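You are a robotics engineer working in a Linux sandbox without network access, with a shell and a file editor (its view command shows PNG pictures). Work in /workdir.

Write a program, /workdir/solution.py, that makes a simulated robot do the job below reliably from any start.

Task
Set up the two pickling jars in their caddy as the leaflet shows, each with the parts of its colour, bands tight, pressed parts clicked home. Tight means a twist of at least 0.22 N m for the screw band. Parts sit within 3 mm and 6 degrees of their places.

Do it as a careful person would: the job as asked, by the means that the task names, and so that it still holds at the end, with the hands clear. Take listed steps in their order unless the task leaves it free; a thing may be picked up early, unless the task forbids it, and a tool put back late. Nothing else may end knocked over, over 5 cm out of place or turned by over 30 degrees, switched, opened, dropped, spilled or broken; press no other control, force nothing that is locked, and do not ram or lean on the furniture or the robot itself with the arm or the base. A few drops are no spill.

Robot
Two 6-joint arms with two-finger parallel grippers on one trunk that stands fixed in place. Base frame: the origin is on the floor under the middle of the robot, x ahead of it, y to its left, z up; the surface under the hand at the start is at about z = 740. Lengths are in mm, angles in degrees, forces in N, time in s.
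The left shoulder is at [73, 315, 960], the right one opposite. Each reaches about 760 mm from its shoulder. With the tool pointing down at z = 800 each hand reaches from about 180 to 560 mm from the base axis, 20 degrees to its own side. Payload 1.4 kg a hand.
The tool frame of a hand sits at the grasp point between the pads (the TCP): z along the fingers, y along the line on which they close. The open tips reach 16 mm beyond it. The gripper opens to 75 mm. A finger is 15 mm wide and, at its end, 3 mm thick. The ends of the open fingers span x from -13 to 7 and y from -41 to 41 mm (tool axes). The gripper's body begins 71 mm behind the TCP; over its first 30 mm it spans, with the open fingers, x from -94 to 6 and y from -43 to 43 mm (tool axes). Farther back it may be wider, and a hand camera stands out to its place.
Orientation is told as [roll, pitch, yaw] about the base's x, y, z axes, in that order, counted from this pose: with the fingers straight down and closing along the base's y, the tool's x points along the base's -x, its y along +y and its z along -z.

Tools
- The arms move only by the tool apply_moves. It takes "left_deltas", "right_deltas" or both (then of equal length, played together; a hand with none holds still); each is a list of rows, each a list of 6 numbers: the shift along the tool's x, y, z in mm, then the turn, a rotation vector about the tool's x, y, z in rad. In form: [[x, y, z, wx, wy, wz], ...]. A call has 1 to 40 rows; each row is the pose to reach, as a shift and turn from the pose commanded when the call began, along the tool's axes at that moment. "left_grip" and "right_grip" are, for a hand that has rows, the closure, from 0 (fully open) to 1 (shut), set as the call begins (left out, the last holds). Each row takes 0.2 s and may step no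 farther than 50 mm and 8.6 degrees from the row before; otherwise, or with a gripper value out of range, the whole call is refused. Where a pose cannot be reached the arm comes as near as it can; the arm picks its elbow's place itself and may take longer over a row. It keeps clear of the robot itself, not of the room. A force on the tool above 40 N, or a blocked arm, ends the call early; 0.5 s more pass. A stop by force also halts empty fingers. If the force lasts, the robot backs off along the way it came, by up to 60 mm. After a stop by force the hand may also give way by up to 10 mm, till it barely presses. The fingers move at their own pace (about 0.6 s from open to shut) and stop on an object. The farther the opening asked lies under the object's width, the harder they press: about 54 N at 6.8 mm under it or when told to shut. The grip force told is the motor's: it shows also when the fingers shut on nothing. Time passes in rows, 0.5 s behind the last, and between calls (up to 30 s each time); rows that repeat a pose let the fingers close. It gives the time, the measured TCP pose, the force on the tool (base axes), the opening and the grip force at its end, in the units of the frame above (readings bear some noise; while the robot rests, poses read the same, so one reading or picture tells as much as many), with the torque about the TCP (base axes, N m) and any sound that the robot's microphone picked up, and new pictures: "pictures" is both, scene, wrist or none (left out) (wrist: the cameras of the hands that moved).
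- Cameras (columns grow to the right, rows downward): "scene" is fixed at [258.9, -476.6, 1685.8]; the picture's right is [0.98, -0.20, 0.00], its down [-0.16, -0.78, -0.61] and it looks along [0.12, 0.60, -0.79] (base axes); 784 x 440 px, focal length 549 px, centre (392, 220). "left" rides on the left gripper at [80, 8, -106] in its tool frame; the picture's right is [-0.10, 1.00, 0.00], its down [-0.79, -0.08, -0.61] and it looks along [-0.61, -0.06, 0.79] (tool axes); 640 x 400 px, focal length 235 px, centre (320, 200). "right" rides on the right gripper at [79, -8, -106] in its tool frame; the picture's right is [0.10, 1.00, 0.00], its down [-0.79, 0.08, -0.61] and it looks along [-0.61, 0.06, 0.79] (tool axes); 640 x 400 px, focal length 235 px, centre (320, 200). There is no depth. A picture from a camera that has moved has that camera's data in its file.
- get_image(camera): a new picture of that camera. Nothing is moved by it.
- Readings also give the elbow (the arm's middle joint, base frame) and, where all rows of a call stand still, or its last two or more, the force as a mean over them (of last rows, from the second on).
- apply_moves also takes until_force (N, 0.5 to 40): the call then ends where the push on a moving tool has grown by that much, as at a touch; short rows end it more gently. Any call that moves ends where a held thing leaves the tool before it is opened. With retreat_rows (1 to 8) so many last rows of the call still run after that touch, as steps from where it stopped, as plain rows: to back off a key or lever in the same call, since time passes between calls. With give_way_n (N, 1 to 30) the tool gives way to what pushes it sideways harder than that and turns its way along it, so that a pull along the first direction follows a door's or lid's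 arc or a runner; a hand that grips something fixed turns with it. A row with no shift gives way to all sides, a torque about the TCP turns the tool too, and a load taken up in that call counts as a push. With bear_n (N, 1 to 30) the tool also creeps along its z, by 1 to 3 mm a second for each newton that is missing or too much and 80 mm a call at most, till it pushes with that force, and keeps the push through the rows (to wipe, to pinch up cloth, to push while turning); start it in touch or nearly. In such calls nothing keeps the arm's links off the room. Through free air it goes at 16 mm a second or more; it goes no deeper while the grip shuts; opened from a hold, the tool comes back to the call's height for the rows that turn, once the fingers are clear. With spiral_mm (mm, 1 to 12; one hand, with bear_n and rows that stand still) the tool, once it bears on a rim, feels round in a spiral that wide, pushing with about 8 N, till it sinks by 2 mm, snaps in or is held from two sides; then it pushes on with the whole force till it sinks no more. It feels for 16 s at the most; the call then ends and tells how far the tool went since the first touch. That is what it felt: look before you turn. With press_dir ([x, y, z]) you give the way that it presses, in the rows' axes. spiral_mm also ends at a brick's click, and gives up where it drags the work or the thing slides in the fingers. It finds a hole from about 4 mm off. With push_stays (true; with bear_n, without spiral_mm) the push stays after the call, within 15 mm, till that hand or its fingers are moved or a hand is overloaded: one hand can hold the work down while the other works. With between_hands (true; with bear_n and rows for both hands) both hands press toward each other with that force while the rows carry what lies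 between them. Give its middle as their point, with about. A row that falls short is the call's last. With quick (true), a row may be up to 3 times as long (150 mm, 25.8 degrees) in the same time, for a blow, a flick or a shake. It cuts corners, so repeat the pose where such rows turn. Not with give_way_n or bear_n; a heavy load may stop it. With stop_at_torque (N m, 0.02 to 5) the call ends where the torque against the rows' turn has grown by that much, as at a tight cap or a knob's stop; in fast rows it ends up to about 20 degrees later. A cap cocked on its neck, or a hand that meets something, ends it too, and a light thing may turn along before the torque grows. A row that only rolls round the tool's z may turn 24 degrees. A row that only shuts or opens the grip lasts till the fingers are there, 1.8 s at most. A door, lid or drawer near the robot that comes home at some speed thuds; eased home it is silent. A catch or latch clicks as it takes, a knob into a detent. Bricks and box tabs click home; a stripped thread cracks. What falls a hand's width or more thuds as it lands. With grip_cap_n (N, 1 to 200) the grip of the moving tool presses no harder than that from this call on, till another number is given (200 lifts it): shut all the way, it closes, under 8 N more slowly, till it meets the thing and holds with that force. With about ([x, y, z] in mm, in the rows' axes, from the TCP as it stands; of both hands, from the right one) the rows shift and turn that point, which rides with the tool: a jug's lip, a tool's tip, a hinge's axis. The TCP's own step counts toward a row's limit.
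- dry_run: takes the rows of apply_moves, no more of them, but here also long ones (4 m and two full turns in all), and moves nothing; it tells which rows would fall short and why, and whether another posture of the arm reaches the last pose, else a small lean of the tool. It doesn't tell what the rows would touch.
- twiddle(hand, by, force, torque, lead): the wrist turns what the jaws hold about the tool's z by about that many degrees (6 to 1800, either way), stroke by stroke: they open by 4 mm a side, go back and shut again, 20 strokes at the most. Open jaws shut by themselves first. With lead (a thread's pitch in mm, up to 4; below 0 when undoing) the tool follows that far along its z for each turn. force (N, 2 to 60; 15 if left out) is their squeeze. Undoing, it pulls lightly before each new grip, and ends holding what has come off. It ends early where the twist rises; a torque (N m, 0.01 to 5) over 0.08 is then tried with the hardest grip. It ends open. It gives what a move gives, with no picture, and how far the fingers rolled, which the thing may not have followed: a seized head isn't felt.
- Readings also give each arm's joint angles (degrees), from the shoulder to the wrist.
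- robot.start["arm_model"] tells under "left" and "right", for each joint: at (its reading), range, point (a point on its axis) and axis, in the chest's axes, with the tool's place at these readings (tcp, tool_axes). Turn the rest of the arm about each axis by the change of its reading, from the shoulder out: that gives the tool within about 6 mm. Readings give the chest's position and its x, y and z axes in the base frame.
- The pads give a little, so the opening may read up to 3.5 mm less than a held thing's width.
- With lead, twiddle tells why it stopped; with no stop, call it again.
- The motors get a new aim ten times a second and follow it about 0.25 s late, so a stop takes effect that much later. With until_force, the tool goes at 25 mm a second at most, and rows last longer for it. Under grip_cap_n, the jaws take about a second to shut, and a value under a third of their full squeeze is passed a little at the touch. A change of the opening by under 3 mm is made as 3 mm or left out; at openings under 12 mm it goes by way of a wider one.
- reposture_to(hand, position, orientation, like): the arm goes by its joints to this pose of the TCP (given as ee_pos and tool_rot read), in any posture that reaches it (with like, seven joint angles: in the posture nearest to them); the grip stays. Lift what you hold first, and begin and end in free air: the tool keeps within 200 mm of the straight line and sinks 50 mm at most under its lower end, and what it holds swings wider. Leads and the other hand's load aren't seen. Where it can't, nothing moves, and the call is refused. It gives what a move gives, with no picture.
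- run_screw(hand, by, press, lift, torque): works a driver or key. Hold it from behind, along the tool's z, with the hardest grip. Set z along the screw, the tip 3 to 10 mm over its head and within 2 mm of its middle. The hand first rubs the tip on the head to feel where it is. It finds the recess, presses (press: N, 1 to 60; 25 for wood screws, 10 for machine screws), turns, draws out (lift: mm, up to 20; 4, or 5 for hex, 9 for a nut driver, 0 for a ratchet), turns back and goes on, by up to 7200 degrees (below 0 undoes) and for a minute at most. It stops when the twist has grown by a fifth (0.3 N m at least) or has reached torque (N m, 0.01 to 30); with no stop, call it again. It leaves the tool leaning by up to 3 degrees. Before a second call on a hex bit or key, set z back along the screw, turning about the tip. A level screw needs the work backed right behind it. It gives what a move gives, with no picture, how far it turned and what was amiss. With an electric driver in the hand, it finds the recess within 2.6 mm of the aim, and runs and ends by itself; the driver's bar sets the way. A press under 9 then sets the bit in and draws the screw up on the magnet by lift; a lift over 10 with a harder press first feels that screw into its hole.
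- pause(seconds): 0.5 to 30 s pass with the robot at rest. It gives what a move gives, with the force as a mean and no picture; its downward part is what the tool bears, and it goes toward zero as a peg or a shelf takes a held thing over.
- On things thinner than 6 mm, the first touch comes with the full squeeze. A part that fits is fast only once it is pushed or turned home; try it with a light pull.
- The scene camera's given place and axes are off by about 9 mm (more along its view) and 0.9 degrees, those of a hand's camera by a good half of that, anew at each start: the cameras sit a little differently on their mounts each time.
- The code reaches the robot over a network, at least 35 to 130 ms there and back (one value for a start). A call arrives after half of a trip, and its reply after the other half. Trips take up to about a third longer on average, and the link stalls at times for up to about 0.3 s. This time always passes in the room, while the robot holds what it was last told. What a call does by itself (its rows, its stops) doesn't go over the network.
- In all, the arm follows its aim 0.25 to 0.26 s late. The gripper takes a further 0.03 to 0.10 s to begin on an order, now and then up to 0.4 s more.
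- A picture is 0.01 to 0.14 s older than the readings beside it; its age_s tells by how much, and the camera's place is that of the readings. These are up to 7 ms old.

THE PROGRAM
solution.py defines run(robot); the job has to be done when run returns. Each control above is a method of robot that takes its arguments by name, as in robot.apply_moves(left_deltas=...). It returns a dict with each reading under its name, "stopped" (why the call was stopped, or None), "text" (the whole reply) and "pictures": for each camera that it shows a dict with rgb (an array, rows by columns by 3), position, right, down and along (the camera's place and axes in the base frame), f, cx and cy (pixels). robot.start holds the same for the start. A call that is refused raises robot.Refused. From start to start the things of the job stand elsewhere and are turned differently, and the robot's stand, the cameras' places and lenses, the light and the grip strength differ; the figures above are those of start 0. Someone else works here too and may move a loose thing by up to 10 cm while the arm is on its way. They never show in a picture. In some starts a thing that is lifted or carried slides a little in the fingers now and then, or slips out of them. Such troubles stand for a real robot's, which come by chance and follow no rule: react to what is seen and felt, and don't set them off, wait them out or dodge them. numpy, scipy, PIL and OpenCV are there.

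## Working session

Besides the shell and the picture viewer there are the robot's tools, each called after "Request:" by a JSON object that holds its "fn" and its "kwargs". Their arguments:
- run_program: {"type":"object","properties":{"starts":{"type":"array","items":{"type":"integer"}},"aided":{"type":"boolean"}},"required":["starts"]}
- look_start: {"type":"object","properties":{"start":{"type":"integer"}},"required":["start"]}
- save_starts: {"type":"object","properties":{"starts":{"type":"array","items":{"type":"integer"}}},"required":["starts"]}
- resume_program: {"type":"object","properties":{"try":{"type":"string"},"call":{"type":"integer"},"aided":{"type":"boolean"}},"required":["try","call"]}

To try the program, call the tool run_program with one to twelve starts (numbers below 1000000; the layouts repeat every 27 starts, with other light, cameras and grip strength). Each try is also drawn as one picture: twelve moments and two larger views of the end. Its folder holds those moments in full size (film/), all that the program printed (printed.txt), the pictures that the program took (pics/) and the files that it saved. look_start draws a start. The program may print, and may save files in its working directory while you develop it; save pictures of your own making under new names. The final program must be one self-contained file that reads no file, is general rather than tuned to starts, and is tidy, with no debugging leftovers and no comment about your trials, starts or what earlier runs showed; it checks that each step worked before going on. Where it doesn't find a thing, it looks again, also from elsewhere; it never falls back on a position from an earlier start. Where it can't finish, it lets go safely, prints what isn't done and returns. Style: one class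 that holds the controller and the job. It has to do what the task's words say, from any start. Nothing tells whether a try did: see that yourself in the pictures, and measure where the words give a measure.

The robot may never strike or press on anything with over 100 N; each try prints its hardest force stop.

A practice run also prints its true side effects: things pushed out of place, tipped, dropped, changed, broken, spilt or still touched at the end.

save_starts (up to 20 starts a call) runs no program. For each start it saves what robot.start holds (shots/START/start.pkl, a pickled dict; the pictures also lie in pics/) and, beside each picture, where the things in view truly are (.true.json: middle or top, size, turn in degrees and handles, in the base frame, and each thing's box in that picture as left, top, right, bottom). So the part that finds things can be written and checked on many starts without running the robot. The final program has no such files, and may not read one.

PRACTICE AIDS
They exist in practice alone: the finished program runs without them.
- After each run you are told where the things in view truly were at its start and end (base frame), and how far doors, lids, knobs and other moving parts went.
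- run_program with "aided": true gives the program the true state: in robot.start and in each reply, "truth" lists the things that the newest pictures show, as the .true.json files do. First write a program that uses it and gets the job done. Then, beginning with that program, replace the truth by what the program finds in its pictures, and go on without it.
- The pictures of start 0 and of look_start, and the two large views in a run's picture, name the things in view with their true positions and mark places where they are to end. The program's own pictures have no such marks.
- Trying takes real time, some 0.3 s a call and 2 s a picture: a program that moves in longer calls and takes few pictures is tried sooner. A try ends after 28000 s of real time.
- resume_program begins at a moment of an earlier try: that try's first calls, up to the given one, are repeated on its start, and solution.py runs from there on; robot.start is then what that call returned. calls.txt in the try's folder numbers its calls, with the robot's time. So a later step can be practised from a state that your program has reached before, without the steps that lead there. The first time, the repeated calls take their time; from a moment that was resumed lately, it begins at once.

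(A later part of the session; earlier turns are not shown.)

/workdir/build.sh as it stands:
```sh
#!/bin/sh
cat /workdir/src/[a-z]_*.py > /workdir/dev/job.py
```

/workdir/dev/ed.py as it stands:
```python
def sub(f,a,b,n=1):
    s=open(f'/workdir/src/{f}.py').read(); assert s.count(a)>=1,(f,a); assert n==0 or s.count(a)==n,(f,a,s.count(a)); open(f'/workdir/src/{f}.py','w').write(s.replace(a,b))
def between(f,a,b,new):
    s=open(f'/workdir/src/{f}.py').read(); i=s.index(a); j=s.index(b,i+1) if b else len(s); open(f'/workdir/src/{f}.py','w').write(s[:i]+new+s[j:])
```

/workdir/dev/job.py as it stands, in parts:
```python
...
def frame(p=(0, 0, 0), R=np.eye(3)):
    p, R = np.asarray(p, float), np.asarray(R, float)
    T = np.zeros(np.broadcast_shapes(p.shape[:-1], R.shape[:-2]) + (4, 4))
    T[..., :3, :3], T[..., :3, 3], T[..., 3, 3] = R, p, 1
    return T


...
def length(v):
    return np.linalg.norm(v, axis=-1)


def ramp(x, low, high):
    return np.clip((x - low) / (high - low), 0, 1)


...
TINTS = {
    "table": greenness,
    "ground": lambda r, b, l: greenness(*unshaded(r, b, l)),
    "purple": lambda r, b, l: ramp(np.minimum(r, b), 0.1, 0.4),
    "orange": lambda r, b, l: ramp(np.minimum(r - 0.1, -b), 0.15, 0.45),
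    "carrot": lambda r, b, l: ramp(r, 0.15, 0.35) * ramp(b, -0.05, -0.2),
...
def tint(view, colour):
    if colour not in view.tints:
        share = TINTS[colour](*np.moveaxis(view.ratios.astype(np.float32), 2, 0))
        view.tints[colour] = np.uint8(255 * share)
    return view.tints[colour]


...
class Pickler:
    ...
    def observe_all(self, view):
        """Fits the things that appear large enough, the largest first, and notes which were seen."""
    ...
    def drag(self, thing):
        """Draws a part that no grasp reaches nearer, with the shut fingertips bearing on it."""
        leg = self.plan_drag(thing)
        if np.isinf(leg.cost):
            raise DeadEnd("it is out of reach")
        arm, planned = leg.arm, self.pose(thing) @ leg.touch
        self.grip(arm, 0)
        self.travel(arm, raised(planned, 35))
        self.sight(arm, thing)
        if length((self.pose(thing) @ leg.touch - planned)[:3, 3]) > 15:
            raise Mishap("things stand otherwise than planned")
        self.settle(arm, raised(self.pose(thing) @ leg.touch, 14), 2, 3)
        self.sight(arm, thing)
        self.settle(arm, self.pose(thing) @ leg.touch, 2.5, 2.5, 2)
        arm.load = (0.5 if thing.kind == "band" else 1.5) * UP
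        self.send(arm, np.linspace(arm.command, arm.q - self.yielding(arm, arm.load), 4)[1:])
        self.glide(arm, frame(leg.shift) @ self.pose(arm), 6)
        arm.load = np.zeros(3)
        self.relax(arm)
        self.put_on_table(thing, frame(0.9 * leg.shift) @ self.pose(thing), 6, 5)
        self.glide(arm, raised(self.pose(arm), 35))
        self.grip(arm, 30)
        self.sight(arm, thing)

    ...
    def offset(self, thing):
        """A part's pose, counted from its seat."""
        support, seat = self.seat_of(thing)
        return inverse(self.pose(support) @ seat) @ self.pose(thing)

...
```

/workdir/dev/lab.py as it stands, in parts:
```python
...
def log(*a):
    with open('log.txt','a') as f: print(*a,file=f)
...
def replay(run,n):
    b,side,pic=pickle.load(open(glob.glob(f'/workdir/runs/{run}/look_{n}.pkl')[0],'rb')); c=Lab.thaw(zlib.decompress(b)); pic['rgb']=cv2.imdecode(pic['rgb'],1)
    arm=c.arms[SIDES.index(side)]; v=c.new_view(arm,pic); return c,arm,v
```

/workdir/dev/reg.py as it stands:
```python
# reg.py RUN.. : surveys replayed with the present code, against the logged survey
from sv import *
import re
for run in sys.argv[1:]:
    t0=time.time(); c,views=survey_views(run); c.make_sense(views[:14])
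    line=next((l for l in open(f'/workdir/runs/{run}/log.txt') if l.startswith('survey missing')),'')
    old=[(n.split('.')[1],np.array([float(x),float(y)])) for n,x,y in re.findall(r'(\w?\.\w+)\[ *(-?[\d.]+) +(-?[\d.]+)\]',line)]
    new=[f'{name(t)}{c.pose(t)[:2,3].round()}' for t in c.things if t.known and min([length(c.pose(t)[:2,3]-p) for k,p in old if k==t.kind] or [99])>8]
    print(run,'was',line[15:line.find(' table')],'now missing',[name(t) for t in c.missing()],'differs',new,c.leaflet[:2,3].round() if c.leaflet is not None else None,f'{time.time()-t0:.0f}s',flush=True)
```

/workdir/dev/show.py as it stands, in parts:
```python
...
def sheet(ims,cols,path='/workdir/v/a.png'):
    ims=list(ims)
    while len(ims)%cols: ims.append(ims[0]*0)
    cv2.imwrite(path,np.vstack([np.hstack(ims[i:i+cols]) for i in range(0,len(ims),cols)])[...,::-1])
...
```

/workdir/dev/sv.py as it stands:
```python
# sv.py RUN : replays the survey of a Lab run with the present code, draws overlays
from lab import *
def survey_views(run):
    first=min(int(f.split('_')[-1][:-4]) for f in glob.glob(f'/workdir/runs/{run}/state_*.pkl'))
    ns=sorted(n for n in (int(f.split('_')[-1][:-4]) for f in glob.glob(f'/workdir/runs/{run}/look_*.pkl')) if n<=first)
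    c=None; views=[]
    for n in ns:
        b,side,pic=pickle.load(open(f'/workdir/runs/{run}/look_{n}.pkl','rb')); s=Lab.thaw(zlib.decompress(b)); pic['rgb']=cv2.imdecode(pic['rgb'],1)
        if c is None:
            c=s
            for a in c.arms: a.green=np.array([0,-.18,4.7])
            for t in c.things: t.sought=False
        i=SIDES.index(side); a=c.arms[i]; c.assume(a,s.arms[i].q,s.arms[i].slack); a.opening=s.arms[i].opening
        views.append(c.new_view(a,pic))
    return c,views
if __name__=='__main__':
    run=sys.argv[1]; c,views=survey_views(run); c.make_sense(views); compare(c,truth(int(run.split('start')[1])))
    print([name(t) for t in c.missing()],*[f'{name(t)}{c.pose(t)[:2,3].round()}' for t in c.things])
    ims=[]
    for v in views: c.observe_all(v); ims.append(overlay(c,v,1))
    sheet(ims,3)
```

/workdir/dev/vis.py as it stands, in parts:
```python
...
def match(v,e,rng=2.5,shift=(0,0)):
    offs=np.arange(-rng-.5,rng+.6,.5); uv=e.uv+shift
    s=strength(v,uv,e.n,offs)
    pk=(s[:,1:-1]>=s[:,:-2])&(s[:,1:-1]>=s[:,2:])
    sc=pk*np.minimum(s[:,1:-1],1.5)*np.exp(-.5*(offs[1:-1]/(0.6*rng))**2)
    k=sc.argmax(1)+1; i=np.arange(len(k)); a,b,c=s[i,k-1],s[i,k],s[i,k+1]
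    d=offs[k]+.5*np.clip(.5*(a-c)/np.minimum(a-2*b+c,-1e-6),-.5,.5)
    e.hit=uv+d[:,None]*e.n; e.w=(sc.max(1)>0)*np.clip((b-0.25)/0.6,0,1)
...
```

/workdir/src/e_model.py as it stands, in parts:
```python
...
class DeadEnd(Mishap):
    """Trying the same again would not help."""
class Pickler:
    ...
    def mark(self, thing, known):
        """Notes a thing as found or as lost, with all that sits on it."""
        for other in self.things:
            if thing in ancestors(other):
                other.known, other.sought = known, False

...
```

View /workdir/v/a.png

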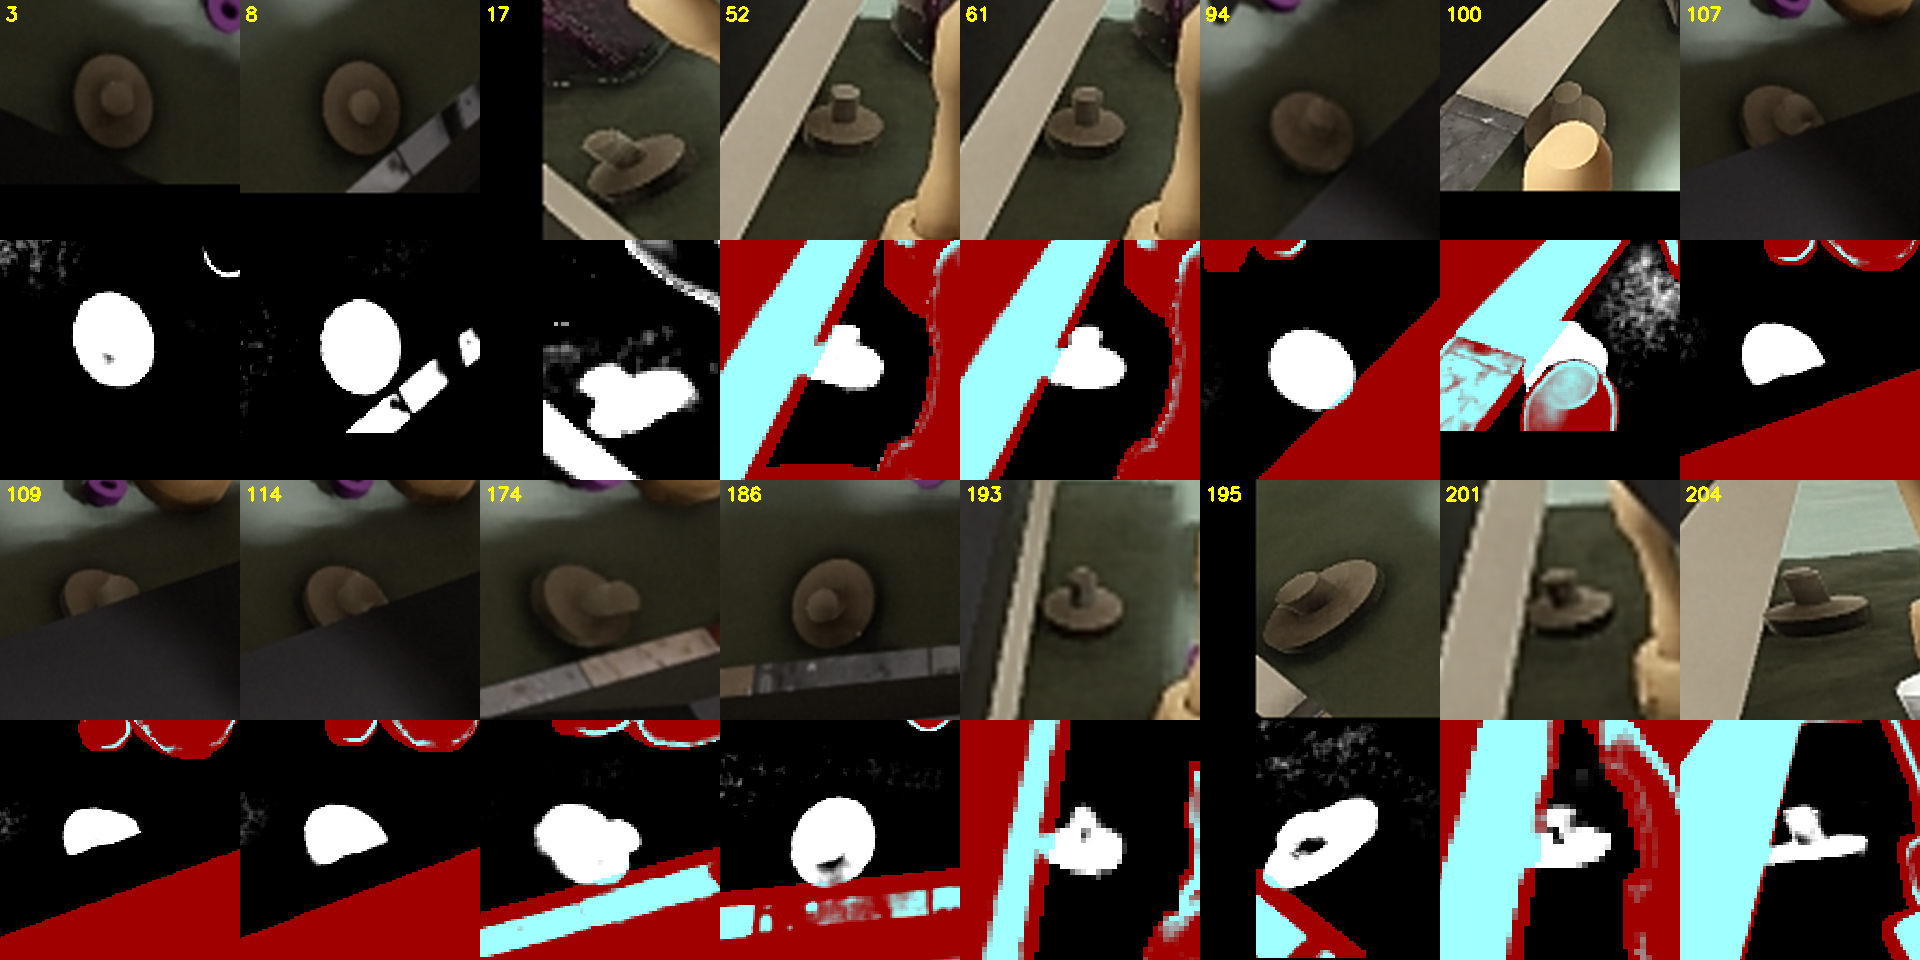

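```bash
cd /workdir/dev; ls ../runs | grep -E "^0(3[4-9]|4[0-38])_" | while read r; do [ -f ../runs/$r/log.txt ] && grep -q "survey missing" ../runs/$r/log.txt && echo $r; done > all.txt; wc -l all.txt; split -n l/2 all.txt part_; (python3 reg.py $(cat part_aa) > A.txt 2>&1 &) ; timeout 570 python3 reg.py $(cat part_ab) > B.txt 2>&1; sleep 5; cat A.txt B.txt | grep -v "now missing \[\] differs \[\]"; wc -l A.txt B.txt
```

```text
62 all.txt
035_start66 was ['o.airlock'] now missing ['o.airlock'] differs [] [ 598. -232.] 17s
036_start66 was [] now missing ['o.airlock'] differs [] [ 600. -227.] 18s
036_start75 was ['o.band'] now missing [] differs ['o.jar[ 470. -318.]', 'o.band[228. -16.]'] [647. -46.] 15s
039_start89 was [] now missing ['p.cap'] differs [] [709. 213.] 13s
041_start91 was ['p.jar'] now missing ['p.jar'] differs [] [616. 137.] 13s
041_start93 was [] now missing ['o.airlock'] differs [] [ 596. -226.] 11s
043_start126 was ['o.bell'] now missing [] differs ['o.bell[ 302. -442.]', '.caddy[ 469. -143.]'] [ 711. -149.] 13s
048_start113 was [] now missing [] differs ['o.jar[ 320. -287.]'] [641. -77.] 17s
048_start116 was [] now missing ['p.cap'] differs [] [723. 218.] 19s
048_start120 was [] now missing ['o.airlock'] differs [] [ 592. -230.] 20s
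048_start145 was ['o.weight'] now missing [] differs ['o.weight[192. 313.]'] [619. 136.] 13s
  32 A.txt
  30 B.txt
  62 total
```

```bash
cd /workdir/dev; cp job.py job_new.py; cp job_v6.py job.py; python3 reg.py 036_start66 039_start89 041_start93 048_start116 048_start120 048_start113 041_start91; cp job_new.py job.py; grep "survey missing" ../runs/048_start116/log.txt ../runs/048_start120/log.txt | cut -c1-700
```

```text
036_start66 was [] now missing ['o.airlock'] differs [] [ 601. -225.] 18s
039_start89 was [] now missing ['p.cap'] differs [] [708. 213.] 13s
041_start93 was [] now missing ['o.airlock'] differs [] [ 595. -224.] 12s
048_start116 was [] now missing ['p.cap'] differs [] [725. 211.] 18s
048_start120 was [] now missing ['o.airlock'] differs [] [ 590. -231.] 19s
048_start113 was [] now missing [] differs [] [638. -78.] 13s
041_start91 was ['p.jar'] now missing ['p.jar'] differs [] [617. 139.] 13s
../runs/048_start116/log.txt:survey missing [] table [-270.  420. 1000.  930.] p.jar[414. 558.] o.jar[639. 219.] p.weight[408. -38.] o.weight[337.  55.] p.lid[407. 296.] o.lid[ 353. -145.] p.band[462.  46.] o.band[690. 571.] p.grommet[390. 447.] o.grommet[695. -58.] p.airlock[530. 469.] o.airlock[ 490. -174.] p.bell[644. 103.] o.bell[435. 436.] p.cap[378. 653.] o.cap[ 474. -109.] .caddy[509. 253.] .tamper[346. 211.] .holder[347. 211.] .block[566. -52.] .block[571. 554.] [array([ 0. ,  0. , -4. ,  3.6]), array([ 0. , -2.2, -4. ,  4. ])]
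../runs/048_start120/log.txt:survey missing [] table [ 526.82 -163.02  828.26 1085.44] p.jar[501.  56.] o.jar[ 523. -299.] p.weight[ 210. -368.] o.weight[ 215. -239.] p.lid[417.  80.] o.lid[ 317. -379.] p.band[ 379. -518.] o.band[322. 144.] p.grommet[317. -84.] o.grommet[ 381. -306.] p.airlock[427. 296.] o.airlock[ 385. -675.] p.bell[ 523. -540.] o.bell[525. -14.] p.cap[258. -70.] o.cap[ 240. -488.] .caddy[ 425. -125.] .tamper[ 237. -153.] .holder[ 237. -153.] .block[451. 158.] .block[ 461. -448.] [array([ 0., -4., -4.,  4.]), array([-1.4,  0. , -4. , -4. ])]
```

```bash
cd /workdir/dev; grep "survey missing" ../runs/048_start113/log.txt | cut -c1-200;  grep "survey missing" ../runs/036_start75/log.txt | cut -c1-200; grep -m2 "plan o.jar" ../runs/048_start113/log.txt ../runs/036_start75/log.txt; cat show.py | head -40; cat > t_w2.py <<'E'
# merits of white things, old tint against new, over looks in which they are near the hand
from lab import *
import job, re
OLD=lambda r, b, l: ramp(r, 0.38, 0.3) * np.maximum(ramp(r, 0.02, 0.06) * ramp(b, -0.19, -0.11) * ramp(l, -0.7, -0.4),ramp(b, 0.05, 0.09) * ramp(l, 0.06, 0.14))
NEW=job.TINTS['white']; res=[]; ims=[]
for run in sys.argv[1:]:
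    ns=[int(m.group(1)) for l in open(f'/workdir/runs/{run}/log.txt') if (m:=re.match(r'   look (\d+):.*(weight|bell).*off',l))][::4]
    for n in ns:
        out=[]
        for f in (OLD,NEW):
            job.TINTS['white']=f; c,arm,v=replay(run,n); t=arm.held
            if not t or t.shade!='white': break
            c.observe_all(v); out.append((t.fitted.coloured,t.fitted.support,c.offset(t)[:3,3],tint(v,'white')) if t.fitted else None)
        if len(out)==2 and all(out):
            res.append([out[0][0],out[1][0],out[0][1],out[1][1],length(out[0][2]-out[1][2])])
            if len(ims)<18*3 and n%3==0:
                w=np.s_[110:290,230:410]; ims+=[v.rgb[w]]+[np.dstack([o[3][w]]*3) for o in out]
res=np.array(res); print(len(res),res.mean(0),'worst shift',np.sort(res[:,4])[-5:], 'support loss',np.sort(res[:,3]-res[:,2])[[0,1,2,-3,-2,-1]])
sheet(ims,9)
E
python3 t_w2.py 048_start113 048_start114 048_start115 048_start116 048_start117 048_start119 048_start120 048_start121 048_start122 048_start123
```

```text
survey missing [] table [ 620.82 -212.89  743.72  936.83] p.jar[559. 111.] o.jar[ 315. -296.] p.weight[292. 184.] o.weight[554.  25.] p.lid[412. 111.] o.lid[ 648. -403.] p.band[ 448. -288.] o.band[657
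survey missing ['o.band'] table [-200.  780.  940.  580.] p.jar[464. 130.] o.jar[ 475. -304.] p.weight[300.  11.] o.weight[ 301. -234.] p.lid[318. 164.] o.lid[ 381. -296.] p.band[ 522. -516.] o.band[0
../runs/048_start113/log.txt: plan o.jar right cost 0.9 [ 314. -297.  848.] yaw 72 lean -10 -> seat [ 439. -151.  858.] yaw -19 lean -10 (0.1s)
../runs/048_start113/log.txt: plan o.jar right cost 0.4 held -> seat [ 439. -150.  857.] yaw -19 lean -9 (0.0s)
../runs/036_start75/log.txt: plan o.jar right cost 0.1 [ 474. -318.  847.] yaw -10 lean -15 -> seat [416.  -2. 858.] yaw 51 lean -15 (0.1s)
../runs/036_start75/log.txt: plan o.jar right cost 0.1 held -> seat [417.  -1. 859.] yaw 52 lean -15 (0.0s)
import numpy as np, cv2, json, glob
import job; from job import *
np.set_printoptions(precision=2,suppress=True,linewidth=200)
def overlay(c,view,k=2,gamma=.75):
    cam=c.recall(view); im=cv2.resize((255*(view.rgb/255.)**gamma).astype(np.uint8),None,fx=k,fy=k,interpolation=cv2.INTER_CUBIC)
    def dots(uv,col):
        for p in uv: cv2.circle(im,tuple(np.rint((p+.5)*k-.5).astype(int).tolist()),1 if k>2 else 0,col,-1)
    for t in c.things+([view.arm.fingers] if view.opening>74 else []):
        if getattr(t,'known',True):
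            A=inverse(cam)@c.pose(t); eye=inverse(A)[:3,3]
            X,_=edges(view,t.form,A); ok=c.visible(view,t,X,A)
            dots(project(view,apply(A,X[ok])),{True:(0,255,255),False:(255,0,0),None:(255,255,0)}[getattr(t,'seen',True)])
    if c.leaflet is not None:
        X=np.vstack([np.linspace(a,b,50) for a,b in zip(LEAFLET,np.roll(LEAFLET,1,0))]); P=apply(inverse(cam)@c.leaflet,X); dots(project(view,P[in_sight(view,P)]),(0,0,255))
    X=MAP[abs(c.on_table(MAP))<5] if len(c.table_edges) else MAP[0,:0]; P=apply(inverse(cam),X); dots(project(view,P[in_sight(view,P)]),(255,0,255))
    return np.ascontiguousarray(im[::-1,::-1])
def sheet(ims,cols,path='/workdir/v/a.png'):
    ims=list(ims)
    while len(ims)%cols: ims.append(ims[0]*0)
    cv2.imwrite(path,np.vstack([np.hstack(ims[i:i+cols]) for i in range(0,len(ims),cols)])[...,::-1])
NAMES={'jar caddy':('caddy',None),'cabbage jar':('jar','purple'),'carrot jar':('jar','orange'),'pickle weight':('weight',None),'float bell':('bell',None),'wooden tamper':('tamper',None),'screw band':('band',None),'airlock rest':('block',None)}
for col in COLOURS:
    for n,k in (('jar lid','lid'),('grommet','grommet'),('airlock','airlock'),('dust cap','cap')): NAMES[f'{col} {n}']=(k,col)
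def truth(start):
    out={}
    for f in glob.glob(f'/workdir/shots/{start%27}/pics/*.true.json'):
        for t in json.load(open(f))['things']: out[(t['name'],tuple(t['centre']))]=t
    return list(out.values())
def compare(c,things):
    A=[];B=[];N=[];Y=[]
    for t in things:
        if t['name'] not in NAMES: print('??',t['name']); continue
        cand=[x for x in c.things if x.known and (x.kind,None if x.kind in PLAIN else x.jar)==NAMES[t['name']]]
        if not cand: print('MISSING',t['name'],t['centre']); continue
        mids=[apply(c.pose(x),x.form.middle[None])[0] for x in cand]; i=np.argmin([length(m-t['centre']) for m in mids])
        if length(mids[i]-t['centre'])>45: print('WRONG',t['name'],t['centre'],mids[i]); continue
        A.append(mids[i]);B.append(t['centre']);N.append(t['name']); T=c.pose(cand[i])
        if cand[i].kind in('jar','caddy','airlock'): Y.append((t['name'],np.degrees(heading(-T[:3,2] if cand[i].kind=='airlock' else T[:3,0]))-t['yaw'],cand[i].faces.round(1).tolist() if cand[i].kind=='jar' else ''))
    A=np.array(A)[:,:2]@[1,1j];B=np.array(B)[:,:2]@[1,1j]; a=np.angle(np.sum((B-B.mean())*np.conj(A-A.mean()))); E=abs((A-A.mean())*np.exp(1j*a)-(B-B.mean()))
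    print(f'  shift {abs(A.mean()-B.mean()):.1f} rot {np.degrees(a):.2f} rms {np.sqrt((E**2).mean()):.2f} max {E.max():.1f} {N[E.argmax()]};',*[f'{n.split()[0][:3]}.{n.split()[-1][:3]} {(y+np.degrees(a)+180)%360-180:.0f}{f}' for n,y,f in Y])
44 [0.9  0.91 0.64 0.64 0.  ] worst shift [0. 0. 0. 0. 0.] support loss [0. 0. 0. 0. 0. 0.]
```

```bash
cd /workdir/dev; python3 - <<'E'
from ed import *
sub('h_work','''        if np.isinf(leg.cost):
            raise DeadEnd("it is out of reach")
''','''        if np.isinf(leg.cost):
            self.mark(thing, False)
            thing.local = frame()
            raise DeadEnd("what looks like it is out of reach")
''')
E
cd ..; ./build.sh; cd dev; cat presses.py; python3 presses.py 048_; python3 presses.py 043_
```

```text
import re,glob,sys
for f in sorted(glob.glob('/workdir/runs/04[1-9]_*/log.txt')+glob.glob('/workdir/runs/0[5-9]?_*/log.txt')):
    if len(sys.argv)>1 and not any(a in f for a in sys.argv[1:]): continue
    cur=None; out={}; 
    for l in open(f):
        m=re.match(r'== (\S+) at call',l)
        if m: cur=m.group(1)
        m=re.match(r'\s+press \[(\d+)-(\d+)\]',l)
        if m: out.setdefault(cur,[]).append(str((int(m.group(2))-int(m.group(1))-2)//3))
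        if 'heard: pop' in l or 'pop' in l and 'heard' in l: out.setdefault(cur,[]).append('P')
        if 'MISHAP' in l and "'press'" in l: out.setdefault(cur,[]).append('B')
    print(f.split('/')[3][:13],' '.join(f"{k[:3]}:{''.join(v)}" for k,v in out.items()))
048_start113 p.g:53 o.g:2 p.a:2 o.a:3 p.c:2 o.c:2
048_start114 p.g:1 o.g:3 p.a:3 o.a:3 p.c:2 o.c:2
048_start115 p.g:P55P55P555555P53 o.g:1 p.a:PBPPB o.a:B3 p.c:3 o.c:3
048_start116 o.g:B2 p.g:2 o.a:3 p.a:3 o.c:2 p.c:1
048_start117 p.g:3 o.g:2 p.a:3 o.a:4 p.c:2 o.c:3
048_start119 o.g:1 p.g:2 o.a:3 p.a:2 o.c:2 p.c:2
048_start120 p.g:53 o.g:52 p.a:2 o.a:2 p.c:3 o.c:P2
048_start121 p.g:B3 o.g:553 p.a:2 o.a:3 p.c:2 o.c:2
048_start122 o.g:1 p.g:1 o.a:3 p.a:2 o.c:2 p.c:2
048_start123 p.g:1 o.g:P5552 p.a:2 o.a:2 p.c:2 o.c:2
048_start124 o.g:PPP51 p.g:2 o.a:3 p.a:2 o.c:2 p.c:2
048_start145 
043_start103 p.g:1 o.g:3 p.a:3 o.a:3 p.c:1 o.c:2
043_start104 o.g:2 p.g:3 o.a:3 p.a:2 o.c:2 p.c:PB55555555555555555B5555555555
043_start105 p.g:51 o.g:1 p.a:3 o.a:2 p.c:2 o.c:2
043_start106 p.g:BBB3 o.g:2 p.a:B o.a:2 p.c:2 o.c:2
043_start107 p.g:1 o.g:2 p.a:2 o.a:2
043_start108 p.g:2 o.g:2 p.a:3 o.a:2 p.c:2 o.c:2
043_start109 p.g:2 o.g:2 p.a:3 o.a:2
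043_start110 p.g:3 o.g:4 p.a:3 o.a:2 p.c:2 o.c:2
043_start111 o.g:2 p.g:52 o.a:3 p.a:3 o.c:2 p.c:2
043_start112 o.g:2 p.g:2 o.a:2 p.a:3 o.c:2 p.c:2
043_start118 
043_start126 p.g:2 o.g:52 p.a:2 o.a:2
```

```bash
cd /workdir; awk '/== p.grommet/{f=1} /== .\.airlock/{if(f)exit} f' runs/048_start115/log.txt | grep -v "glide\|settle" | cut -c1-200 | head -120
```

```text
== p.grommet at call 493 t 846.0 real 70417
 plan p.grommet right cost 3.1 [509.  27. 766.] yaw 15 lean -25 -> seat [ 432. -241.  884.] yaw -0 lean -25 (0.1s)
   look 497: p.grommet(81,0.99,0.88)
   look 501: p.grommet(95,0.96,0.82) .block(150,0.92,0.96)
  close_on [501-508]  F [1.2 0.8 0.2] Mz 0.01 w 18.1
   look 510: p.grommet(77,0.74,0.42) .block(144,1.00,0.97)
 plan p.grommet right cost 2.6 held -> seat [ 433. -241.  884.] yaw -0 lean -25 (0.0s)
   look 512: p.lid(82,1.00,0.49) p.band(223,0.98,0.62) p.grommet(77,0.62,0.40) off [ 0.8 -0.3 24.1] tilt 0.3
   look 516: p.lid(67,1.00,0.43) p.band(205,0.96,0.68) p.grommet(96,0.98,0.68) off [ 0.1 -1.2  9.6] tilt 0.3
   look 521: p.lid(66,1.00,0.42) p.band(204,0.95,0.67) p.grommet(96,0.98,0.66) off [-0.3 -0.4  9.4] tilt 0.2
  bear [522-524] 6 off [ 1.8  0.4 -0. ] tilt 0.4 F [0.5 0.6 1.2] Mz 0.07 w 21.7
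  insert [510-524] off [ 1.8  0.4 -0. ] tilt 0.4 F [0.5 0.6 1.2] Mz 0.07 w 21.7
   [539] heard: snap
   [540] heard: pop
  press [524-541] off [ 2.7  0.5 -0.4] tilt 2.4 F [-1.   1.6  2.4] Mz 0.03 w 21.0
   look 545: p.lid!(44,1.00,0.33) p.band(205,0.94,0.66) p.grommet(73,1.00,0.71)
  leave [541-545]  F [ 0.  -0.8 -0.3] Mz -0.04 w 32.0
== p.grommet at call 545 t 930.7 real 70597
 plan p.grommet right cost 4.2 [ 434. -242.  884.] yaw 16 lean -10 -> seat [ 432. -242.  885.] yaw 0 lean -10 (0.1s)
   look 548: p.lid!(39,1.00,0.21) p.band(203,0.98,0.72) p.grommet(66,1.00,0.69)
   look 551: p.jar(165,0.73,0.69) p.lid!(43,1.00,0.28) p.band(198,0.86,0.75) p.grommet(80,0.99,0.68)
  close_on [551-559] off [ 0.3  1.1 -0.6] tilt 0.5 F [ 0.8  0.  -0.2] Mz 0.01 w 20.4
  press [559-576] off [ 0.9 -0.4 -1.2] tilt 1.7 F [-1.9  0.7  0.4] Mz 0.0 w 19.8
   look 580: p.lid!(38,1.00,0.09) p.band(203,0.89,0.71) p.grommet(73,0.99,0.61)
  leave [576-580]  F [-0.6 -0.3 -1.5] Mz 0.01 w 31.8
== p.grommet at call 580 t 980.9 real 70726
 plan p.grommet right cost 4.0 [ 433. -242.  885.] yaw 1 lean -10 -> seat [ 432. -242.  885.] yaw 1 lean -10 (0.1s)
   look 583: p.lid!(39,1.00,0.27) p.band(207,0.94,0.73) p.grommet(73,1.00,0.71)
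   look 586: p.jar(143,0.71,0.59) p.lid(43,1.00,0.45) p.band(209,0.87,0.74) p.grommet(81,0.98,0.72)
  close_on [586-591] off [ 0.2  1.  -0.7] tilt 0.8 F [ 0.2 -0.1  1. ] Mz 0.05 w 21.6
   [606] heard: snap
   [607] heard: pop
  press [591-608] off [ 0.9  0.1 -0.9] tilt 1.0 F [-0.4  0.6  0.4] Mz -0.02 w 20.8
   look 612: p.lid(40,1.00,0.35) p.band(206,0.89,0.70) p.grommet(73,1.00,0.67)
  leave [608-612]  F [ 1.2 -0.1 -0.4] Mz -0.03 w 31.8
== p.grommet at call 612 t 1027.2 real 70862
 plan p.grommet right cost 4.3 [ 433. -242.  884.] yaw -0 lean -10 -> seat [ 432. -242.  885.] yaw 0 lean -10 (0.1s)
   look 615: p.lid!(40,1.00,0.22) p.band(206,0.93,0.75) p.grommet(73,1.00,0.66)
   look 618: p.jar(145,0.65,0.57) p.lid(43,1.00,0.46) p.band(204,0.87,0.74) p.grommet(81,0.98,0.64)
  close_on [618-623] off [ 0.8  0.3 -0.9] tilt 0.4 F [ 0.9 -0.2  0.4] Mz 0.02 w 21.8
  press [623-640] off [ 1.  -0.7 -0.4] tilt 1.2 F [-1.4  1.2  2.3] Mz 0.01 w 20.1
   look 644: p.lid!(39,1.00,0.17) p.band(202,0.89,0.73) p.grommet(73,0.99,0.58)
  leave [640-644]  F [ 0.5  0.4 -0.7] Mz 0.02 w 32.1
== p.grommet at call 644 t 1072.5 real 70993
 plan p.grommet right cost 4.0 [ 433. -242.  885.] yaw -1 lean -10 -> seat [ 432. -242.  885.] yaw 1 lean -10 (0.1s)
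   look 647: p.lid!(40,1.00,0.29) p.band(207,0.94,0.72) p.grommet(73,1.00,0.73)
   look 650: p.jar(143,0.69,0.60) p.lid(43,1.00,0.49) p.band(205,0.90,0.76) p.grommet(81,0.98,0.67)
  close_on [650-657] off [ 0.5  0.2 -0.5] tilt 0.5 F [-0.2  0.  -0.1] Mz 0.0 w 20.4
   [672] heard: snap
   [673] heard: pop
  press [657-674] off [ 0.7 -0.4 -0.7] tilt 1.6 F [-2.4  0.7  0.1] Mz -0.01 w 19.8
   look 678: p.lid!(39,1.00,0.34) p.band(204,0.90,0.70) p.grommet(73,1.00,0.64)
  leave [674-678]  F [-0.5 -0.1 -1.1] Mz -0.02 w 31.8
== p.grommet at call 678 t 1119.2 real 71116
 plan p.grommet right cost 4.1 [ 433. -242.  885.] yaw -1 lean -10 -> seat [ 432. -242.  885.] yaw 1 lean -10 (0.1s)
   look 681: p.lid!(40,1.00,0.34) p.band(207,0.94,0.73) p.grommet(73,1.00,0.69)
   look 684: p.jar(147,0.66,0.56) p.lid(44,1.00,0.35) p.band(207,0.83,0.77) p.grommet(81,0.98,0.66)
  close_on [684-691] off [ 0.6  0.2 -0.7] tilt 0.8 F [ 0.5 -0.1 -0.3] Mz 0.01 w 21.4
  press [691-708] off [ 2.   0.5 -0.8] tilt 0.6 F [-1.   0.4  2.1] Mz -0.02 w 19.6
   look 713: p.lid!(39,1.00,0.18) p.band(215,0.90,0.72) p.grommet(73,1.00,0.63)
  leave [708-713]  F [-0.9 -0.8 -1.1] Mz -0.05 w 31.6
== p.grommet at call 713 t 1166.8 real 71239
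 plan p.grommet right cost 4.0 [ 433. -243.  885.] yaw -1 lean -10 -> seat [ 432. -243.  885.] yaw 1 lean -10 (0.1s)
   look 716: p.lid!(40,1.00,0.24) p.band(207,0.92,0.73) p.grommet(73,1.00,0.69)
   look 720: p.jar(145,0.66,0.56) p.lid(44,1.00,0.43) p.band(196,0.85,0.72) p.grommet(81,0.98,0.59)
  close_on [720-726] off [ 0.8  0.4 -0.8] tilt 0.7 F [-0.3  0.2  0.3] Mz -0.04 w 20.2
  press [726-743] off [ 0.9 -0.2 -1.1] tilt 1.3 F [-1.9  0.4  0.5] Mz -0.02 w 19.8
   look 747: p.lid!(40,1.00,0.18) p.band(207,0.89,0.71) p.grommet(73,1.00,0.62)
  leave [743-747]  F [ 0.  -0.1 -1.7] Mz 0.0 w 31.8
== p.grommet at call 747 t 1213.3 real 71365
 plan p.grommet right cost 4.2 [ 433. -243.  884.] yaw -1 lean -10 -> seat [ 432. -243.  885.] yaw 2 lean -10 (0.1s)
   look 750: p.lid!(40,1.00,0.27) p.band(207,0.95,0.71) p.grommet(73,1.00,0.72)
   look 753: p.jar(143,0.66,0.57) p.lid(44,1.00,0.40) p.band(204,0.89,0.72) p.grommet(81,0.99,0.62)
  close_on [753-758] off [ 0.5  0.5 -0.9] tilt 0.4 F [-0.5 -0.3  0.2] Mz 0.02 w 20.4
  press [758-775] off [ 0.9 -0.5 -0.8] tilt 1.8 F [0.  0.8 1.1] Mz -0.01 w 19.7
   look 779: p.lid!(39,1.00,0.23) p.band(208,0.91,0.72) p.grommet(73,1.00,0.62)
  leave [775-779]  F [ 0.4  0.7 -1.2] Mz -0.02 w 31.7
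== p.grommet at call 779 t 1259.2 real 71478
 plan p.grommet right cost 4.0 [ 432. -243.  885.] yaw -1 lean -10 -> seat [ 432. -243.  885.] yaw 2 lean -10 (0.1s)
   look 782: p.lid!(40,1.00,0.30) p.band(202,0.92,0.75) p.grommet(73,1.00,0.75)
   look 785: p.jar(142,0.65,0.55) p.lid(44,1.00,0.42) p.band(204,0.86,0.76) p.grommet(81,0.98,0.62)
  close_on [785-793] off [ 0.3  0.2 -0.6] tilt 0.4 F [0.2 0.  0.2] Mz -0.01 w 21.6
  press [793-810] off [ 0.5 -0.6 -0.7] tilt 2.4 F [-0.4  0.9  1.5] Mz 0.0 w 19.8
   look 814: p.lid!(40,1.00,0.21) p.band(208,0.91,0.70) p.grommet(73,0.99,0.59)
  leave [810-814]  F [ 1.2  0.4 -0.4] Mz 0.02 w 31.8
== p.grommet at call 814 t 1306.8 real 71607
 plan p.grommet right cost 4.0 [ 432. -243.  885.] yaw -2 lean -10 -> seat [ 432. -243.  885.] yaw 2 lean -10 (0.1s)
   look 817: p.lid!(40,1.00,0.35) p.band(207,0.95,0.73) p.grommet(73,1.00,0.72)
   look 820: p.jar(143,0.67,0.57) p.lid!(44,1.00,0.34) p.band(202,0.87,0.75) p.grommet(81,0.98,0.61)
  close_on [820-823] off [ 0.6  0.1 -0.7] tilt 0.6 F [-0.2 -0.2  0.9] Mz 0.03 w 22.0
  press [823-840] off [ 0.8  0.2 -1.8] tilt 1.4 F [-1.4  0.6 -0.1] Mz 0.02 w 21.4
   look 844: p.lid!(39,1.00,0.29) p.band(210,0.95,0.76) p.grommet(73,1.00,0.73)
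  leave [840-844]  F [ 0.5 -0.2  0. ] Mz -0.01 w 32.5
== p.grommet at call 844 t 1350.6 real 71718
 plan p.grommet right cost 4.0 [ 432. -242.  885.] yaw -1 lean -10 -> seat [ 432. -243.  885.] yaw 2 lean -10 (0.1s)
   look 847: p.lid!(40,1.00,0.23) p.band(208,0.93,0.75) p.grommet(73,1.00,0.73)
   look 851: p.jar(143,0.65,0.57) p.lid(44,1.00,0.40) p.band(206,0.87,0.76) p.grommet(81,0.98,0.67)
  close_on [851-856] off [ 0.8 -0.2 -0.7] tilt 0.8 F [-1.4 -0.2  0.2] Mz -0.03 w 20.4
   [865] heard: snap
   [867] heard: pop
  press [856-873] off [ 1.1 -0.2 -0.3] tilt 2.1 F [-1.7  0.5  0.7] Mz -0.01 w 19.7
   look 877: p.lid(40,1.00,0.37) p.band(209,0.91,0.74) p.grommet(73,1.00,0.70)
  leave [873-877]  F [-1.2 -0.1 -1.6] Mz -0.01 w 31.7
== p.grommet at call 877 t 1396.6 real 71839
 plan p.grommet right cost 4.0 [ 432. -243.  885.] yaw 14 lean -10 -> seat [ 432. -243.  885.] yaw 2 lean -10 (0.1s)
   look 880: p.lid!(40,1.00,0.27) p.band(207,0.95,0.78) p.grommet(73,1.00,0.69)
   look 883: p.lid!(44,1.00,0.18) p.band(206,0.86,0.74) p.grommet(80,0.99,0.65)
  close_on [883-891] off [ 0.4  0.5 -0.6] tilt 0.2 F [-0.2 -0.4 -0.1] Mz 0.02 w 21.6
   [900] heard: snap
  press [891-902] off [ 0.9 -0.1 -1.8] tilt 0.9 F [-0.5  0.8  0.3] Mz 0.0 w 20.8
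   look 906: p.lid!(39,1.00,0.27) p.band(207,0.94,0.75) p.grommet(73,1.00,0.61)
  leave [902-906]  F [-0.9 -0.4 -0.7] Mz -0.01 w 31.8
== p.grommet at call 906 t 1431.9 real 71911
 DONE p.grommet [ 0.1  0.3 -1.2] tilt 0.2 
== o.grommet at call 906 t 1431.9 real 71911
 plan o.grommet right cost 5.0 [ 258. -348.  766.] yaw -120 lean -5 -> seat [ 427. -107.  885.] yaw 31 lean -6 (0.1s)
   look 910: o.grommet(72,0.71,0.79) .tamper(230,0.93,0.55) .holder(156,0.75,0.66)
   look 914: o.grommet(83,0.46,0.82) .tamper(287,0.84,0.58) .holder(171,0.58,0.66)
  close_on [914-920]  F [ 0.5 -0.2  0.1] Mz 0.01 w 17.2
   look 922: o.grommet(62,0.23,0.44) .tamper(227,0.96,0.60) .holder(151,0.81,0.67)
```

```bash
cd /workdir; head -c 1200 runs/048_start115/calls.txt; sed -n 560,578p runs/048_start115/calls.txt | cut -c1-250
```

```text
1 0.8 s reposture_to
2 8.2 s apply_moves
3 8.3 s get_image
4 9.2 s reposture_to
5 11.4 s apply_moves
6 11.5 s get_image
7 14.9 s apply_moves
8 15.0 s get_image
9 19.5 s apply_moves
10 19.6 s get_image
11 23.4 s apply_moves
12 23.5 s get_image
13 26.4 s apply_moves
14 26.5 s get_image
15 30.6 s apply_moves
16 34.0 s apply_moves
17 34.1 s get_image
18 38.5 s apply_moves
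19 38.6 s get_image
20 42.5 s apply_moves
21 42.6 s get_image
22 45.5 s apply_moves
23 45.5 s get_image
24 49.3 s apply_moves
25 49.4 s get_image
26 52.8 s apply_moves
27 52.9 s get_image
28 55.8 s apply_moves
29 59.8 s apply_moves
30 59.9 s get_image
31 63.4 s apply_moves
32 63.5 s get_image
33 94.7 s apply_moves
34 100.7 s apply_moves
35 100.8 s get_image
36 103.7 s apply_moves
37 103.8 s get_image
38 105.8 s apply_moves
39 106.7 s apply_moves
40 108.2 s apply_moves
41 109.2 s apply_moves
42 110.8 s apply_moves
43 110.9 s get_image
44 131.9 s apply_moves
45 132.9 s apply_moves
46 133.0 s get_image
47 135.5 s apply_moves
48 136.5 s apply_moves
49 137.3 s apply_moves
50 138.9 s apply_moves
51 140.1 s apply_moves
52 141.1 s apply_moves
53 142.1 s apply_moves
54 143.4 s apply_moves
55 143.4 s get_image
56 145.4 s apply_560 948.4 s apply_moves
561 949.4 s apply_moves
562 951.8 s apply_moves
563 953.0 s apply_moves
564 954.2 s apply_moves
565 956.6 s apply_moves
566 957.8 s apply_moves
567 959.0 s apply_moves
568 961.4 s apply_moves
569 962.6 s apply_moves
570 963.8 s apply_moves
571 968.2 s apply_moves
572 969.4 s apply_moves
573 970.6 s apply_moves
574 975.1 s apply_moves
575 976.3 s apply_moves
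576 977.5 s apply_moves
577 978.5 s apply_moves
578 979.5 s apply_moves
```

```bash
cd /workdir/dev; cat zoom.py; cat wrapper.py; python3 zoom.py p.grommet 30 048_start115:521 048_start115:545 048_start115:551 048_start115:580 048_start115:586 048_start115:713 048_start115:883 048_start115:906
```

```text
# zoom.py NAME size RUN:N ... : raw and overlaid close-ups round a thing
from lab import *
ims=[];raw=[]; nm=sys.argv[1]; half=float(sys.argv[2]); W=int(os.environ.get('W',380))
for a in sys.argv[3:]:
    if ':' in a: run,n=a.split(':')
    else: n=a
    c,arm,v=replay(run,n)
    if not os.environ.get('PRE'): c.observe_all(v)
    t=next(t for t in c.things if name(t)==nm); cam=c.recall(v); P=apply(inverse(cam),c.middle(t)[None]); uv=project(v,P)[0]; r=half*v.f/P[0,2]; k=W/2/r
    M=np.array([[-k,0,W/2+k*uv[0]],[0,-k,W/2+k*uv[1]]]); im=cv2.warpAffine((255*(v.rgb/255.)**.75).astype(np.uint8),M,(W,W),flags=cv2.INTER_CUBIC); ov=im.copy()
    for o in c.things:
        if o.known:
            A=inverse(cam)@c.pose(o); X,_=edges(v,o.form,A); X=X[c.visible(v,o,X,A)]
            for p in project(v,apply(A,X))@M[:,:2].T+M[:,2]: cv2.circle(ov,tuple(np.rint(p).astype(int).tolist()),1,((0,255,0) if o.seen is not False else (255,0,0)) if o is t else (0,200,255),-1)
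    cv2.putText(im,f'{run[-2:]}:{n}',(5,20),0,.6,(255,255,0),2); raw.append(im); ims.append(ov)
n=max(1,min(len(ims),1920//W)); rows=[]
for i in range(0,len(ims),n):
    pad=[ims[0]*0]*(n-len(ims[i:i+n])); rows+=raw[i:i+n]+pad+([] if os.environ.get('RAW') else ims[i:i+n]+pad)
sheet(rows,n)
import sys; sys.path.insert(0,'/workdir/dev')
from lab import *
Lab.verbose=2
def run(robot): Lab(Counter(robot)).work()
```

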